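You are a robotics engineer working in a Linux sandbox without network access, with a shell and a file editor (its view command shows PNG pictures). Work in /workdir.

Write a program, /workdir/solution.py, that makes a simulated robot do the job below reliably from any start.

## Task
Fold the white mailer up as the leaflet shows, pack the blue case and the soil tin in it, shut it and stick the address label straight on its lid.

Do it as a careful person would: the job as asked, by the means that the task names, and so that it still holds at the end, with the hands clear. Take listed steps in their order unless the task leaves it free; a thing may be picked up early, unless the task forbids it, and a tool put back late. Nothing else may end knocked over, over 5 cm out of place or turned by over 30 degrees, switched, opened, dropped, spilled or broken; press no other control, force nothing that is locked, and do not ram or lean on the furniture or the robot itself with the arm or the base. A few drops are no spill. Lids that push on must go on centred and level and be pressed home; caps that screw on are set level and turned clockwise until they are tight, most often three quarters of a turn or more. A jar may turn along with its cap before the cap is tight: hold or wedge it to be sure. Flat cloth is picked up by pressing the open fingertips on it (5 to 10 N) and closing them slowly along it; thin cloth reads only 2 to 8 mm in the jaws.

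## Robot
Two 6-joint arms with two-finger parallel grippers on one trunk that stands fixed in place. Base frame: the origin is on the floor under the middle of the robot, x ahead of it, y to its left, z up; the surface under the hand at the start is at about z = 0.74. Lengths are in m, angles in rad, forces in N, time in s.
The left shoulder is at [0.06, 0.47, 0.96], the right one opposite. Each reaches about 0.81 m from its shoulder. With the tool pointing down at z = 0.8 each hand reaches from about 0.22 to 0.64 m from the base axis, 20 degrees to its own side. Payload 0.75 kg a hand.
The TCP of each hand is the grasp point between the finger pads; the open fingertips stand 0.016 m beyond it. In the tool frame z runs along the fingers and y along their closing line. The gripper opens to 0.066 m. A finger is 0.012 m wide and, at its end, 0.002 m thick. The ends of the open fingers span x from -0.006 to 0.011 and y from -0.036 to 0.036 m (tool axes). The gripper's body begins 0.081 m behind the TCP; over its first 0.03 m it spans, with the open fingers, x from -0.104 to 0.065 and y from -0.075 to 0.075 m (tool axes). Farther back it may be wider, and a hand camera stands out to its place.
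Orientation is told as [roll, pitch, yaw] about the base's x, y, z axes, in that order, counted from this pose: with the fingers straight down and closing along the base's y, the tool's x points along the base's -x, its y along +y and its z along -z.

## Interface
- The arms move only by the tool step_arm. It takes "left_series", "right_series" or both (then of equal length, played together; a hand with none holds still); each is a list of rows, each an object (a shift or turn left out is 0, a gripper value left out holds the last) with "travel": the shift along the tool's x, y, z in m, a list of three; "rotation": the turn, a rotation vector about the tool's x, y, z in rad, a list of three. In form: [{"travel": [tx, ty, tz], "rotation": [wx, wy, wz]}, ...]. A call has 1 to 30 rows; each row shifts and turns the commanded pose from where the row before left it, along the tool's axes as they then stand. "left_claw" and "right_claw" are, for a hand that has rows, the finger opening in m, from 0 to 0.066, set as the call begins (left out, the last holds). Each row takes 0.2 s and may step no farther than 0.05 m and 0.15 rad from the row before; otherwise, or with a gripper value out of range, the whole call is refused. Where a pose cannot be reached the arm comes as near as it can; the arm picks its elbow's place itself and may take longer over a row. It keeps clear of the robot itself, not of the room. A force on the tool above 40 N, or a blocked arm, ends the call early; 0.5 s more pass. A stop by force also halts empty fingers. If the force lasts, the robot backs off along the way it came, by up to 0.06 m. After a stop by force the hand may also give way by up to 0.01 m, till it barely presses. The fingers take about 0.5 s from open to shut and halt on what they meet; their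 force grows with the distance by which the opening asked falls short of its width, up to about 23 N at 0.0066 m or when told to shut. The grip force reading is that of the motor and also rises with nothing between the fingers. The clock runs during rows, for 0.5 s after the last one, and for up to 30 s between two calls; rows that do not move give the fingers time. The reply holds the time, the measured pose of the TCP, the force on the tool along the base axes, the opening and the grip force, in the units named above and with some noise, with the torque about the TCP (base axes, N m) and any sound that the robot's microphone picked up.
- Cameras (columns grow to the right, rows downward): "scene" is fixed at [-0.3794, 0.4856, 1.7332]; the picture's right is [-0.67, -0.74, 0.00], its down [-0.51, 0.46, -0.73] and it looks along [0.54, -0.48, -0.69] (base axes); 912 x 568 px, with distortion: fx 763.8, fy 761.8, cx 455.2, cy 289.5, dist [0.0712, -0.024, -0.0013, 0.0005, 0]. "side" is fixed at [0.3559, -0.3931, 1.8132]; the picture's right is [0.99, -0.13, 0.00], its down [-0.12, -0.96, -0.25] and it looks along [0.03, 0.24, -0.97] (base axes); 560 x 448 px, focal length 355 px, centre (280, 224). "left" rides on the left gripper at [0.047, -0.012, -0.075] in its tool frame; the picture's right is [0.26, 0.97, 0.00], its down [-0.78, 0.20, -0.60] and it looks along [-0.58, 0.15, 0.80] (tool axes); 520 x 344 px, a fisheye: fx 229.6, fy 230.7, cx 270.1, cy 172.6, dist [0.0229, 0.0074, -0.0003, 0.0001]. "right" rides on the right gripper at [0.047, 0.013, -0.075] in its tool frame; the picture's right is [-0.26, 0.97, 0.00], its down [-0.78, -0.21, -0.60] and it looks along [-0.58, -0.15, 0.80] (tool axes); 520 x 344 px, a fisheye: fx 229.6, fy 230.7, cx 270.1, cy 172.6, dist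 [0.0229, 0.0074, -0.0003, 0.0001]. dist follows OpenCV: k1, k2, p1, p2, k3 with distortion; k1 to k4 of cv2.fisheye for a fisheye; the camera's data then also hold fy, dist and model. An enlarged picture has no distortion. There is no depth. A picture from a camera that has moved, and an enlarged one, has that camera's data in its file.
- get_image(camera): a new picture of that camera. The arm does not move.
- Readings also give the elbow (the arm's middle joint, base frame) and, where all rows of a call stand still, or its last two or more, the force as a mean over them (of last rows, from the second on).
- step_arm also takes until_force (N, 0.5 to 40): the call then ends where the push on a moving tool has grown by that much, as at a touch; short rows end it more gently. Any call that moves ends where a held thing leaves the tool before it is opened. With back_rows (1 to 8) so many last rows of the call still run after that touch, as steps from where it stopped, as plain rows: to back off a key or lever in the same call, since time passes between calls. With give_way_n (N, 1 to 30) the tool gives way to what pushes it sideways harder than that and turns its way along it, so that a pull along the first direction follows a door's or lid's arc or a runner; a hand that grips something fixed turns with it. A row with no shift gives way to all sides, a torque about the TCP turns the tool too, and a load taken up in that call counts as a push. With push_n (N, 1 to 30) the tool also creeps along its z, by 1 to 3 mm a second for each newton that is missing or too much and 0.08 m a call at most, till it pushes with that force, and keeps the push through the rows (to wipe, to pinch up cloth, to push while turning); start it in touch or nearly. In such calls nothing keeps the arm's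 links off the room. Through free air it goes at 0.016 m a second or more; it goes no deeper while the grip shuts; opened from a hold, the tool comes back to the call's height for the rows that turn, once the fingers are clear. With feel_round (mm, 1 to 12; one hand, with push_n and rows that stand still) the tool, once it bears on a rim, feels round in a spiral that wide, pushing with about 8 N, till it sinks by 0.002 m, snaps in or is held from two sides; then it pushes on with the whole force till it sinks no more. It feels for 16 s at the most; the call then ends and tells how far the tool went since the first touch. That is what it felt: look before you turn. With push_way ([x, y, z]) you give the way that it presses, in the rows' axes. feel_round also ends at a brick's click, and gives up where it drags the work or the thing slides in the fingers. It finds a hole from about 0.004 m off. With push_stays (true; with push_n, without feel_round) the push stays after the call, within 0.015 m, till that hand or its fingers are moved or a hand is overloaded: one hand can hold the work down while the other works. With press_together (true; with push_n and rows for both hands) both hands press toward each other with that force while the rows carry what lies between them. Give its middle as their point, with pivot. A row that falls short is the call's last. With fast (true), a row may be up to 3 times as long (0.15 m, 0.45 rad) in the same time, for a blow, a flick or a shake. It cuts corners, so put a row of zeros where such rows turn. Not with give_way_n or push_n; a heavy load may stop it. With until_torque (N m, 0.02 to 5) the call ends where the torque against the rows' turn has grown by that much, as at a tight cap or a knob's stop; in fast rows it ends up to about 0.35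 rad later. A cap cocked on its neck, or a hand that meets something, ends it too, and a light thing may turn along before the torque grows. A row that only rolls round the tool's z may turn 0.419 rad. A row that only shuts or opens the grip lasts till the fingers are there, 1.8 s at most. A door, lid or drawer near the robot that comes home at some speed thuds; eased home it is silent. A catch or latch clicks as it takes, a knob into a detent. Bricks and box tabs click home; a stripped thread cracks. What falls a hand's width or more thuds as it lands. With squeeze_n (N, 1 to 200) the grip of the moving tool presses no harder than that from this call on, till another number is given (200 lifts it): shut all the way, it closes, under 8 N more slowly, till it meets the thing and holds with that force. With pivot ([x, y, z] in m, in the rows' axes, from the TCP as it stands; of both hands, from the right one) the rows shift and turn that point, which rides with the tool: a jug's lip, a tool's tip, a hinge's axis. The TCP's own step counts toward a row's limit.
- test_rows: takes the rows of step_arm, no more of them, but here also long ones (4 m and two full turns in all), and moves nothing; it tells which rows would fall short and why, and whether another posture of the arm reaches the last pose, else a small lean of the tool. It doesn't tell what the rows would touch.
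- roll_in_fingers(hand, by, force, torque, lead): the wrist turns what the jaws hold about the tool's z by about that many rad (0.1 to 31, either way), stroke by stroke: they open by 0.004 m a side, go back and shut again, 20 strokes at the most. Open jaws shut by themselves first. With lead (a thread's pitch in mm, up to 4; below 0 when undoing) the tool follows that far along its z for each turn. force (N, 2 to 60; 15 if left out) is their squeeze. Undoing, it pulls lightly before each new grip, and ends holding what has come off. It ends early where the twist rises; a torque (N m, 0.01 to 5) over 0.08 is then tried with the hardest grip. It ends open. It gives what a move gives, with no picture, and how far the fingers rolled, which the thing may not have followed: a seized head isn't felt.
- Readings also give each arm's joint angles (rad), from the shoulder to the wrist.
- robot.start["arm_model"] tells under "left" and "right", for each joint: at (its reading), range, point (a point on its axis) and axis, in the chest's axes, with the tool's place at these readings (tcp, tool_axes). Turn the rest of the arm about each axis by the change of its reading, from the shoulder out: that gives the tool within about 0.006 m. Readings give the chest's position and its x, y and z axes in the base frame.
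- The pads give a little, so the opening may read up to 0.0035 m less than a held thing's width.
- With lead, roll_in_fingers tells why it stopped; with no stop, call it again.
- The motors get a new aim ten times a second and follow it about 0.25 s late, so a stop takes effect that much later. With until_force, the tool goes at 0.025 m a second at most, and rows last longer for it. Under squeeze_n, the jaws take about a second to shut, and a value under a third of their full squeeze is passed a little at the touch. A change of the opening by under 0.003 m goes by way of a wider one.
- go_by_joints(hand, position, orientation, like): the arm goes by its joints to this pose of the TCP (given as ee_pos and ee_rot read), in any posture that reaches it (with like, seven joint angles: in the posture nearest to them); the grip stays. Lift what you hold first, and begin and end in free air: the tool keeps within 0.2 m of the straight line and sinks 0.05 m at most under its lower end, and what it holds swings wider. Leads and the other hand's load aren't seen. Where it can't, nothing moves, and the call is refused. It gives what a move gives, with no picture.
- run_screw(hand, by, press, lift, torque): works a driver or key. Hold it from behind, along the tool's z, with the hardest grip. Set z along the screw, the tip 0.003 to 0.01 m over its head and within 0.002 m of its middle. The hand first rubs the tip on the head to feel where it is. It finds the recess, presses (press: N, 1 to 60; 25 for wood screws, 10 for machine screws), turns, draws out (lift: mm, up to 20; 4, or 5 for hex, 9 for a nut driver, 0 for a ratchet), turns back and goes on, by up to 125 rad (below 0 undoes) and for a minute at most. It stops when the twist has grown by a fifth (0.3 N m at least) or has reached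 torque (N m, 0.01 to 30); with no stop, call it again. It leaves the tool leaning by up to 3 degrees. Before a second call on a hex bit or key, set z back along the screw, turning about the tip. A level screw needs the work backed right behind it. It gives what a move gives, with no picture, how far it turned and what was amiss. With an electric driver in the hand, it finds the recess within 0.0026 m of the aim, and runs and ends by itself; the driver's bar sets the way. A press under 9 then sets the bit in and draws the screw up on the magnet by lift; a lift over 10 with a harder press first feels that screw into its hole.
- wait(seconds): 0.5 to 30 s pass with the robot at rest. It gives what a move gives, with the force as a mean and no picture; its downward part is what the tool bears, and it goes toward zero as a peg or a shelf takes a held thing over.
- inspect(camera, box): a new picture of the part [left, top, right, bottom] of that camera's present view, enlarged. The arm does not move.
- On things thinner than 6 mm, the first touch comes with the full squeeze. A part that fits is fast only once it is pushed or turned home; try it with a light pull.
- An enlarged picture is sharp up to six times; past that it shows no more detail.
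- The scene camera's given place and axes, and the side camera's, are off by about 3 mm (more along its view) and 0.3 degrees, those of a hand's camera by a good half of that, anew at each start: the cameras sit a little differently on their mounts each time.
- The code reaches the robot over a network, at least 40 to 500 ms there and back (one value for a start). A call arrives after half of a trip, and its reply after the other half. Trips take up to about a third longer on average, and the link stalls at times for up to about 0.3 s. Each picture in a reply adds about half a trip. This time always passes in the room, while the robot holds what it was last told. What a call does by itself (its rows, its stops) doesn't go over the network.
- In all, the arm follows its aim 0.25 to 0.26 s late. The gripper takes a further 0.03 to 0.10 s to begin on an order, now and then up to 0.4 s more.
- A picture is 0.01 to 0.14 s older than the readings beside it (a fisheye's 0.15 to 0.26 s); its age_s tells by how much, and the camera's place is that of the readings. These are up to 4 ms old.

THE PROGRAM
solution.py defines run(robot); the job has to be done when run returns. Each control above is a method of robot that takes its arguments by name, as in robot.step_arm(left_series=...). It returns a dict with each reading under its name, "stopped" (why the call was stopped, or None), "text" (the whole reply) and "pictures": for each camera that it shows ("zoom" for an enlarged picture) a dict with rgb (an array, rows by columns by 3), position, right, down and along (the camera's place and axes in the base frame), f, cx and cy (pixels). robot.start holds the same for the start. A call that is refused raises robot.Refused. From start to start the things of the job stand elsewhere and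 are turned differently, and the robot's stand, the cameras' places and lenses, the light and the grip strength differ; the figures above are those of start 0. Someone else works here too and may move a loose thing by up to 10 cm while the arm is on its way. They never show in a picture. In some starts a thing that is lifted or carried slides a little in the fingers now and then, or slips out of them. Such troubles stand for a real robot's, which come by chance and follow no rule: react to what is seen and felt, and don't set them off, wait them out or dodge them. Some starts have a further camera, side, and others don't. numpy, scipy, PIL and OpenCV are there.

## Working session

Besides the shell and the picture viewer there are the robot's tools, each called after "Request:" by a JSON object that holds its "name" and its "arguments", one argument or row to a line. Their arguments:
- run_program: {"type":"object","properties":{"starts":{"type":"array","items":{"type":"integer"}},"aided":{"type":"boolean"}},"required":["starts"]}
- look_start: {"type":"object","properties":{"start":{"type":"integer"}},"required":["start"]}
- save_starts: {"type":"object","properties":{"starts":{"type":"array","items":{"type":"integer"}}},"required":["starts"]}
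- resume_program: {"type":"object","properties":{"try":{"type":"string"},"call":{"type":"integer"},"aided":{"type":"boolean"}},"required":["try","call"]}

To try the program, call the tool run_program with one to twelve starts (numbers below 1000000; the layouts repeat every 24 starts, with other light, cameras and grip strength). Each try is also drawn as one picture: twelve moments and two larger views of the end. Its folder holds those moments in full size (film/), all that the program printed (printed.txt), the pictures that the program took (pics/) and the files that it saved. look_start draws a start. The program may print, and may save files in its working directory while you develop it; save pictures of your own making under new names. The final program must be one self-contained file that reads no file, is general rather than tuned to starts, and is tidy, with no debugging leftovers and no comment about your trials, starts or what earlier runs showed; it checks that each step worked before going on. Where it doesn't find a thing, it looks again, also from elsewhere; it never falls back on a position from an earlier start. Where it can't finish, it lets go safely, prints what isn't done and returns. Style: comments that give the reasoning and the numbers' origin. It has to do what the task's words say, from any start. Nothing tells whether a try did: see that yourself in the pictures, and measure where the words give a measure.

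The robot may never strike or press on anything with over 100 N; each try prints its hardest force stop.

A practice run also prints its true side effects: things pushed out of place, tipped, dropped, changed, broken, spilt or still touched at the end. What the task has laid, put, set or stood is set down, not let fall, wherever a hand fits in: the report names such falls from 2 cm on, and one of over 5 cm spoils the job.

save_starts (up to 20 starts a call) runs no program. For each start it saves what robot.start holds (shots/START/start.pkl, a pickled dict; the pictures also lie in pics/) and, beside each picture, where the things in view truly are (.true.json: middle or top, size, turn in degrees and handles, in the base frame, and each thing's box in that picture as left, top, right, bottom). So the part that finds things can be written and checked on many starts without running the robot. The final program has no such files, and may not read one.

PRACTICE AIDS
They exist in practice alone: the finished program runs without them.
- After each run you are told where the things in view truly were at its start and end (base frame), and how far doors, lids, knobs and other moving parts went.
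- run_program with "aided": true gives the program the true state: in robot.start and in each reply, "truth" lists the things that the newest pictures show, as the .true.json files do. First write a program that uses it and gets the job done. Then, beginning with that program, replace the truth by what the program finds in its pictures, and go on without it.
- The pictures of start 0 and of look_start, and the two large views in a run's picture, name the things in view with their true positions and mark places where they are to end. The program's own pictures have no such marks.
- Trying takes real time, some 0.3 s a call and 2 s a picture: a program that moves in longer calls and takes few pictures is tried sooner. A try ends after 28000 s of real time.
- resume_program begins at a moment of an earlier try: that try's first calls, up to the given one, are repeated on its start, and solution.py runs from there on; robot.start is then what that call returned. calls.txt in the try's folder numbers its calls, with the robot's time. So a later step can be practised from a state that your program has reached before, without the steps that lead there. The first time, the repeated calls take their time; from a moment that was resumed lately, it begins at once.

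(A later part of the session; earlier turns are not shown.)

```bash
cd /workdir; ls; ls dev; wc -l dev/*.py
```

```text
dev
pics
runs
shots
snap.png
solution.py
start0
B.py
C.py
D.py
L.py
__pycache__
arm.py
bot.py
fit0.py
fold.py
geo.py
kin0.py
klog.txt
lib0.py
opt.py
p.py
seq.py
util.py
  105 dev/B.py
  101 dev/C.py
   23 dev/D.py
   96 dev/L.py
  108 dev/arm.py
  211 dev/bot.py
   58 dev/fit0.py
  121 dev/fold.py
   72 dev/geo.py
   37 dev/kin0.py
   48 dev/lib0.py
   36 dev/opt.py
   15 dev/p.py
   36 dev/seq.py
   29 dev/util.py
 1096 total
```

```bash
cd /workdir/dev; cat arm.py bot.py
```

```text
import numpy as np
from scipy.spatial.transform import Rotation

HANDS = ("left", "right")
DOWN = np.diag([-1.0, 1.0, -1.0])      # tool axes at roll = pitch = yaw = 0
JOINTS = [0, 1, 3, 4, 5, 6]            # the third reading belongs to no joint
TIP = np.array([2.5, 0.0, 16.0])       # middle of the fingertips in the tool frame, mm


def turn(w):
    """Rotation matrix of a rotation vector."""
    a = float(np.sqrt(w[0] * w[0] + w[1] * w[1] + w[2] * w[2]))
    if a < 1e-12:
        return np.eye(3)
    K = np.array([[0, -w[2], w[1]], [w[2], 0, -w[0]], [-w[1], w[0], 0]]) / a
    return np.eye(3) + np.sin(a) * K + (1 - np.cos(a)) * K @ K


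def rotvec(R):
    return Rotation.from_matrix(R).as_rotvec()


def rx(deg): return turn([np.radians(deg), 0, 0])
def ry(deg): return turn([0, np.radians(deg), 0])
def rz(deg): return turn([0, 0, np.radians(deg)])


def lean(az, tilt, spin=0.0):
    """Tool axes: fingers `tilt` degrees off straight down toward azimuth `az`."""
    return rz(az) @ ry(-tilt) @ DOWN @ rz(spin)


class Arm:
    """Kinematics of one arm in mm, with its joint offsets and its friction."""

    def __init__(self, start, hand):
        m = start["arm_model"][hand]
        chest = 1e3 * np.array(start["chest position"])
        self.hand = hand
        self.at = np.array(m["at"])[JOINTS]
        self.range = np.array(m["range"])[JOINTS]
        self.axis = np.array(m["axis"])[JOINTS]
        self.axis /= np.linalg.norm(self.axis, axis=1)[:, None]
        self.point = 1e3 * np.array(m["point"])[JOINTS] + chest
        self.tcp = 1e3 * np.array(m["tcp"]) + chest
        U, _, V = np.linalg.svd(np.array(m["tool_axes"]).T)
        self.axes = U @ V
        self.offset = np.zeros(6)
        self.lag_up = -np.array([6, 10, 7, 4, 3, 4]) * 1e-3
        self.lag_down = np.array([6, 11, 12, 4, 3, 4]) * 1e-3
        self.read(start)
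        self.aim = self.told
        self.lead = np.zeros(6)
        self.goal = self.q.copy()
        self.claw = self.gap

    def fk(self, q, jacobian=False):
        R, t, axes, points = np.eye(3), np.zeros(3), [], []
        for a, c, d in zip(self.axis, self.point, q - self.at):
            Q = turn(a * d)
            axes.append(R @ a)
            points.append(R @ c + t)
            t, R = t + R @ (c - Q @ c), R @ Q
        p, R = R @ self.tcp + t, R @ self.axes
        if not jacobian:
            return p, R
        axes = np.array(axes)
        return p, R, np.r_[np.cross(axes, p - np.array(points)).T, 200 * axes.T]

    def ik(self, p, R, q):
        """Joints near q for a pose, and by how many mm they miss it."""
        q = np.array(q, float)
        for _ in range(40):
            p1, R1, J = self.fk(q, True)
            e = np.r_[p - p1, 200 * rotvec(R @ R1.T)]
            if np.abs(e).max() < 0.01:
                break
            step = np.linalg.solve(J.T @ J + 4 * np.eye(6), J.T @ e)
            q += step * min(1.0, 0.3 / np.abs(step).max())
            q = np.clip(q, self.range[:, 0] + 0.01, self.range[:, 1] - 0.01)
        return q, float(np.linalg.norm(e))

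    def solve(self, p, R):
        """Joints for a pose with the elbow up and the wrist bent down, and the miss in mm."""
        w = p - 200 * R[:, 2] - self.point[1]
        upper, fore, crook = 305.8, 300.0, np.arctan2(59.5, 300)
        d = min(np.linalg.norm(w), upper + fore - 0.1)
        az, pitch = np.arctan2(w[1], w[0]), np.arctan2(np.hypot(w[0], w[1]), w[2])
        shoulder = pitch - np.arccos((upper ** 2 + d * d - fore ** 2) / (2 * upper * d)) - crook
        slope = pitch + np.arccos((fore ** 2 + d * d - upper ** 2) / (2 * fore * d))
        M = (turn([0, 0, az]) @ turn([0, slope, 0])).T @ R
        s = self.axis[0][2]
        return self.ik(p, R, [s * az, shoulder, slope - shoulder, s * np.arctan2(M[1, 2], M[0, 2]),
                              np.arccos(np.clip(M[2, 2], -1, 1)), s * np.arctan2(M[2, 1], -M[2, 0])])

    def read(self, reply):
        h = self.hand
        self.told = (1e3 * np.array(reply[h + "_ee_pos"]),
                     Rotation.from_euler("xyz", reply[h + "_ee_rot"]).as_matrix() @ DOWN)
        self.q = self.ik(*self.told, np.array(reply[h + "_joint angles"])[JOINTS])[0]
        self.gap = 1e3 * reply[h + "_finger_gap"]
        self.force = np.array(reply[h + "_wrist_force"])

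    def pose(self):
        return self.fk(self.q + self.offset)

    def wanted(self):
        return self.fk(self.goal + self.offset)
import sys; sys.path.insert(0,'/workdir/dev')
from arm import *
import pickle, time, cv2
from util import project
import geo,os
from scipy.spatial import cKDTree
np.set_printoptions(suppress=True,linewidth=200,precision=1)
STIFF=np.array([80,200,190,20,100,50.])
class Bot:
    def __init__(s,robot,state=None):
        s.r=robot; s.last=robot.start; s.calls=0
        if state:
            s.__dict__.update(state)
            for a in s.arm.values(): a.read(robot.start)
        else:
            s.arm={h:Arm(robot.start,h) for h in HANDS}
            s.cams={k:{a:b for a,b in v.items() if a!='rgb'} for k,v in robot.start['pictures'].items()}
            s.o=np.zeros(3); s.Rb=np.eye(3)
        s.pics=[]; s.st0=pickle.load(open('/workdir/shots/14/start.pkl','rb'))
    def save(s,name):
        pickle.dump({k:v for k,v in s.__dict__.items() if k not in('r','pics','last','st0')},open(name+'.pkl','wb'))
    def frame(s,x,y,yaw): s.o=np.array([x,y,740.]); s.Rb=rz(yaw)
    def reframe(s,say=False):
        T={t['name']:t for t in s.last['truth']};m=T['white mailer'];P=[(0,0)];W=[m['centre'][:2]]
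        for n,p in(('left outer wall',(-93,0)),('right outer wall',(93,0)),('front wall',(0,-59)),('back wall',(0,59))):
            if 'white mailer '+n in T: P.append(p);W.append(T['white mailer '+n]['pivot'][:2])
        P=np.array(P)@[1,1j];W=np.array(W)@[1e3,1e3j]
        e=((W-W.mean())*np.conj(P-P.mean())).sum()+4000*np.exp(1j*np.radians(m['yaw']));e/=abs(e);o=W.mean()-e*P.mean()
        s.frame(o.real,o.imag,np.degrees(np.angle(e)))
        if say: print(f'frame {o.real:.1f} {o.imag:.1f} {np.degrees(np.angle(e)):.1f}')
    def tip(s,h,pt=TIP,wanted=False):
        p,R=s.arm[h].wanted() if wanted else s.arm[h].pose()
        return s.Rb.T@(p+R@pt-s.o),s.Rb.T@R
    def line(s,h,keys,pt,step,rstep):
        p,R=s.tip(h,pt,True); out=[]
        for k in keys:
            q,Q=(k if isinstance(k,tuple) and len(k)==2 else (k,R)); q=np.array(q,float)
            w=rotvec(R.T@Q); n=max(1,int(np.ceil(max(np.linalg.norm(q-p)/step,np.linalg.norm(w)/rstep)-1e-6)))
            out+=[(p+(q-p)*i/n,R@turn(w*i/n)) for i in range(1,n+1)]; p,R=q,Q
        return out
    def go(s,step=30,rstep=.11,hold=0,claw={},pt={},learn=False,kw={},push={},ramp=False,**t):
        for h,a in s.arm.items(): a.push0=getattr(a,'push',np.zeros(3)).copy() if ramp else None
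        for h,F in push.items(): s.arm[h].push=s.Rb@np.array(F,float)
        paths={}
        for h,keys in t.items():
            if not isinstance(keys,list): keys=[keys]
            k=np.array(pt.get(h,TIP),float)
            paths[h]=[(s.o+s.Rb@(p-R@k),s.Rb@R) for p,R in s.line(h,keys,k,step,rstep)]
        n=max(len(v) for v in paths.values())
        Q={}
        for h,v in paths.items():
            a=s.arm[h]; q=a.goal+a.offset; L=[q]
            for p,R in v:
                q,miss=a.ik(p,R,q); L.append(q)
                if miss>1: print('MISS',h,round(miss),s.Rb.T@(p-s.o)); raise SystemExit
            L=np.array(L)-a.offset
            u=np.linspace(0,len(v),n+1)[1:]
            L=np.array([np.interp(u,np.arange(len(L)),L[:,j]) for j in range(6)]).T
            Q[h]=np.r_[L,[L[-1]]*hold] if hold else L
        s.check(Q,claw)
        s.play(Q,claw,learn,kw); s.save(f'c{s.calls}')
    def solve(s,h,p,R):
        a=s.arm[h]; q,miss=a.solve(p,R)
        if miss>1 or abs(q[5])>3.02: print('MISS fly',h,round(miss),np.degrees(q)); raise SystemExit
        return q-a.offset
    def fly(s,claw={},pt={},**t):
        G={h:s.solve(h,s.o+s.Rb@(np.array(p,float)-R@np.array(pt.get(h,TIP),float)),s.Rb@R) for h,(p,R) in t.items()}
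        n=1
        for h,q in G.items():
            a=s.arm[h]; a.push=np.zeros(3); P=[a.fk(a.goal+(q-a.goal)*u) for u in np.linspace(0,1,9)]
            n=max(n,int(np.ceil(8*max(max(np.linalg.norm(A[0]-B[0])/42,np.linalg.norm(rotvec(A[1].T@B[1]))/.135) for A,B in zip(P,P[1:])))))
        Q={h:np.linspace(s.arm[h].goal,q,n+1)[1:] for h,q in G.items()}
        s.check(Q,claw); s.play(Q,claw,True); s.save(f'c{s.calls}')
    def check(s,Q,claw):
        n=len(next(iter(Q.values()))); hh=tb=1e3
        for i in range(n):
            C={}
            for h,a in s.arm.items():
                C[h]=geo.cloud(*a.fk((Q[h][i] if h in Q else a.q)+a.offset),claw.get(h,a.claw))
                tb=min(tb,C[h][:sum(len(v) for v in geo.BODY.values()),2].min()-740)
            hh=min(hh,cKDTree(C['left']).query(C['right'],distance_upper_bound=30)[0].min())
        if hh<12 or tb<6: print(f'  !! hands {hh:.0f} table {tb:.0f}')
        if hh<5 or tb<0: raise SystemExit
    def play(s,Q,claw={},learn=False,kw={}):
        rows={};info={}
        for h,L in Q.items():
            a=s.arm[h]; at=a.q.copy(); lead=a.lead.copy(); aims=[]; way=np.zeros(6)
            F1=getattr(a,'push',np.zeros(3)); F0=getattr(a,'push0',None); F0=F1 if F0 is None else F0; a.push0=None
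            for i,q in enumerate(L):
                F=F0+(F1-F0)*(i+1)/len(L); d=q-at; up=d>7e-4; dn=d<-7e-4
                lead=np.where(up,-a.lag_up,np.where(dn,-a.lag_down,lead))
                way=np.where(up,np.maximum(way,0)+d,np.where(dn,np.minimum(way,0)+d,way))
                at=np.where(up|dn,q,at); aims.append(a.fk(q+lead+a.fk(q,True)[2][:3].T@F/1e3/STIFF))
            rows[h]=aims; a.lead=lead; a.goal=L[-1].copy(); info[h]=way
        # split rows that are too long
        cur={h:s.arm[h].aim for h in Q}; out={h:[] for h in Q}
        for i in range(len(next(iter(rows.values())))):
            m=1
            for h in Q:
                p,R=cur[h];q,T=rows[h][i]; m=max(m,int(np.ceil(max(np.linalg.norm(q-p)/49,np.linalg.norm(rotvec(R.T@T))/.148))))
            for h in Q:
                p,R=cur[h];q,T=rows[h][i]; w=rotvec(R.T@T)/m
                for k in range(m):
                    out[h].append({'travel':((R@turn(w*k)).T@(q-p)/m/1e3).tolist(),'rotation':w.tolist()})
                cur[h]=rows[h][i]
        n=len(next(iter(out.values())))
        for i in range(0,n,30):
            args=dict(kw)
            for h in Q:
                args[h+'_series']=out[h][i:i+30]
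                if h in claw: args[h+'_claw']=claw[h]/1e3; s.arm[h].claw=claw[h]
            s.last=s.r.step_arm(**args); s.calls+=1
            for a in s.arm.values(): a.read(s.last)
            if s.last['stopped']:
                print('STOP',s.last['stopped'])
                for h in Q: a=s.arm[h]; a.aim=a.told; a.goal=a.q.copy(); a.lead[:]=0
                if 'held thing' in s.last['stopped']:
                    import re; k=int(re.search(r'row (\d+)',s.last['stopped'])[1])+i
                    k=min(int(k*len(next(iter(Q.values())))/n),len(next(iter(Q.values())))-1)
                    return s.play({h:L[k:] for h,L in Q.items()},claw,learn,kw)
                if 'until_force' not in kw: s.show('stopped'); raise SystemExit
                return
            for l in s.last['text'].split('\n'):
                if not l.startswith(('t:','left_','right_','chest','left joints','right joints')): print('   >>',l)
                if 'out of reach' in l: s.show('short'); raise SystemExit
        for h in Q:
            a=s.arm[h]; a.aim=cur[h]
            if learn:
                e=a.q-(a.goal+a.lead); w=info[h]
                d=np.where(abs(w)>.006,.8*(a.q-a.goal),0); a.lag_up=a.lag_up+d; a.lag_down=a.lag_down+d; a.lead=a.lead-d
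    def show(s,tag='',hs=HANDS,pt={}):
        o=f'{s.calls} t{s.last["t"]} {tag}'
        for h in hs:
            k=np.array(pt.get(h,TIP),float);p=s.tip(h,k)[0]
            o+=f' | {h[0]} {p.round().astype(int)} e{(p-s.tip(h,k,True)[0]).round().astype(int)} F{(s.Rb.T@s.arm[h].force).round().astype(int)} g{s.arm[h].gap:.1f}'
        print((o+' ||'+s.truth()).replace('  ',' ').replace('[ ','['))
    def truth(s):
        o=''
        for t in s.last.get('truth',[]):
            n=t['name']
            if n=='white mailer':
                o+=f' box{(s.Rb.T@(1e3*np.array(t["centre"])-s.o)).round().astype(int)}{t["yaw"]:.0f}'+(f' tilt{t["tilt"]}' if t['tilt'] else '')
            elif 'now' in t and abs(t['now'])>.5 and not any(k in n for k in getattr(s,'mute',())): o+=' '+''.join(w[0] for w in n.split()[2:]).upper()+f'={t["now"]:.0f}'
        return o
    def snap(s,cam='scene',at=(0,30,40),size=260):
        if cam in HANDS:
            r=s.r.get_image(camera=cam); im=r['pictures'][cam]['rgb']
        else:
            c=s.cams[cam]; P=(s.o+s.Rb@np.array(at,float))/1e3; u=project(c,P); k=c['f']*size/1e3/np.linalg.norm(P-c['position'])
            r=s.r.inspect(camera=cam,box=[int(max(0,u[0]-k)),int(max(0,u[1]-k*.62)),int(u[0]+k),int(u[1]+k*.62)]); im=r['pictures']['zoom']['rgb']
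        s.calls+=1; s.add(im); s.save(f'c{s.calls}')
    def add(s,im):
        im=cv2.resize(im,(512,322),interpolation=cv2.INTER_AREA).copy(); cv2.putText(im,str(s.calls),(3,14),0,.5,(255,255,0)); s.pics.append(im)
        P=s.pics+[np.zeros_like(im)]*(-len(s.pics)%3)
        cv2.imwrite('/workdir/snap.png',np.vstack([np.hstack(P[i:i+3]) for i in range(0,len(P),3)])[...,::-1])
def start14(robot):
    b=Bot(robot); b.frame(324,5,-89.2)
    b.arm['left'].offset=np.radians([1.04,.9,-1.23,-3.68,1.57,-2.31]); b.arm['right'].offset=np.radians([-1.16,-.34,.47,3.25,-.28,.74])
    return b
def fing(sg,gap): return np.array([2.5,sg*(gap/2+1),16.])

def arc(c,u,r,a0,a1,n=None):
    n=n or int(abs(a1-a0)/12)+1
    return [np.array(c)+r*(np.cos(a)*np.array(u)+np.sin(a)*np.array([0,0,1])) for a in np.radians(np.linspace(a0,a1,n+1))[1:]]
def resume(robot,run,name):
    import glob
    if isinstance(name,int): name=f'c{name}'
    return Bot(robot,pickle.load(open(glob.glob(f'/workdir/runs/{run}_*/{name}.pkl')[0],'rb')))
def handzoom(b,h,pt,half=45):
    c=b.cams[h]; a=b.arm[h]; p,R=Arm(b.st0,h).told
    u=project(c,(p+R@pt)/1e3)
    r=b.r.inspect(camera=h,box=[int(u[0]-half),int(u[1]-half),int(u[0]+half),int(u[1]+half)]); b.calls+=1
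    b.add(r['pictures']['zoom']['rgb'][100:420])

def tool(z,y,big=None):
    """tool axes from finger direction z and (about) closing line y; big: side the big mount should be on"""
    z=np.array(z,float);z/=np.linalg.norm(z);y=np.array(y,float);y=y-z*(y@z);y/=np.linalg.norm(y);x=np.cross(y,z)
    if big is not None and x@big>0: x,y=-x,-y
    return np.c_[x,y,z]
def dirv(az,tilt): return lean(az,tilt)[:,2]
def tipof(R,toward,gap): return fing(1 if R[:,1]@np.array(toward,float)>0 else -1,gap)
X,Y,Z=np.eye(3)
def ang(b,name):
    v=[t['now'] for t in b.last['truth'] if t['name']=='white mailer '+name]
    return v[0] if v else np.nan

def pinch(b,h,at,out,angle,big,release=True,shut=53,twist=0):
    out=np.array(out,float);ax=np.cross(out,Z);H=[h]
    R0=turn(-ax*np.radians(2.4))@tool(-Z,out,big)
    hi={h:tipof(R0,-out,66)};p=np.array(at,float)-out*62.5+(3.7 if h=='right' else 2.8)*Z
    b.go(**{h:[(p+40*Z,R0)]},claw={h:66},pt=hi,push={h:(0,0,0)})
    b.go(**{h:p+4*Z},pt=hi,step=12)
    b.go(**{h:p},pt=hi,step=2,push={h:(0,0,-11)},hold=1)
    hi={h:tipof(R0,-out,57)}
    b.go(**{h:p},pt=hi,step=2,claw={h:shut},hold=2)
    R1=turn(ax*np.radians(angle))@turn(out*np.radians(twist))@R0
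    b.go(**{h:(p,R1)},pt=hi,rstep=.1); b.show('up',H,hi)
    if release: unpinch(b,h)
def unpinch(b,h):
    p,R=b.tip(h,TIP,True)
    b.go(**{h:p+3*Z},push={h:(0,0,0)},claw={h:min(66,b.arm[h].gap+8)},hold=1)
    b.go(**{h:p+3*Z-40*R[:,2]+10*Z},step=15)
def wall(th,r,off=0,x=0): return np.array([x,59,1.5])+rx(th)@[0,r,-off]
def both(b,h,out,tag):
    g=b.arm[h].gap;R=b.tip(h)[1]
    print(b.calls,tag,'in',b.tip(h,tipof(R,-out,g))[0],'edge',b.tip(h,tipof(R,out,g))[0],'g',round(g,1),'F',b.arm[h].force[2],b.truth())
def eargrip(th,phi,beta,r=16,y=30,sg=1):
    """tip place and tool axes for a grip on the right back ear: wall angle th, ear angle phi, tool beta degrees up the wall"""
    W=rx(th);E=W@ry(-phi);b_=np.radians(beta)
    p=np.array([90,59,1.5])+E@[r,y,0]
    return p,tool(-E@[np.cos(b_),np.sin(b_),0],E@Z,big=sg*E@Y)
```

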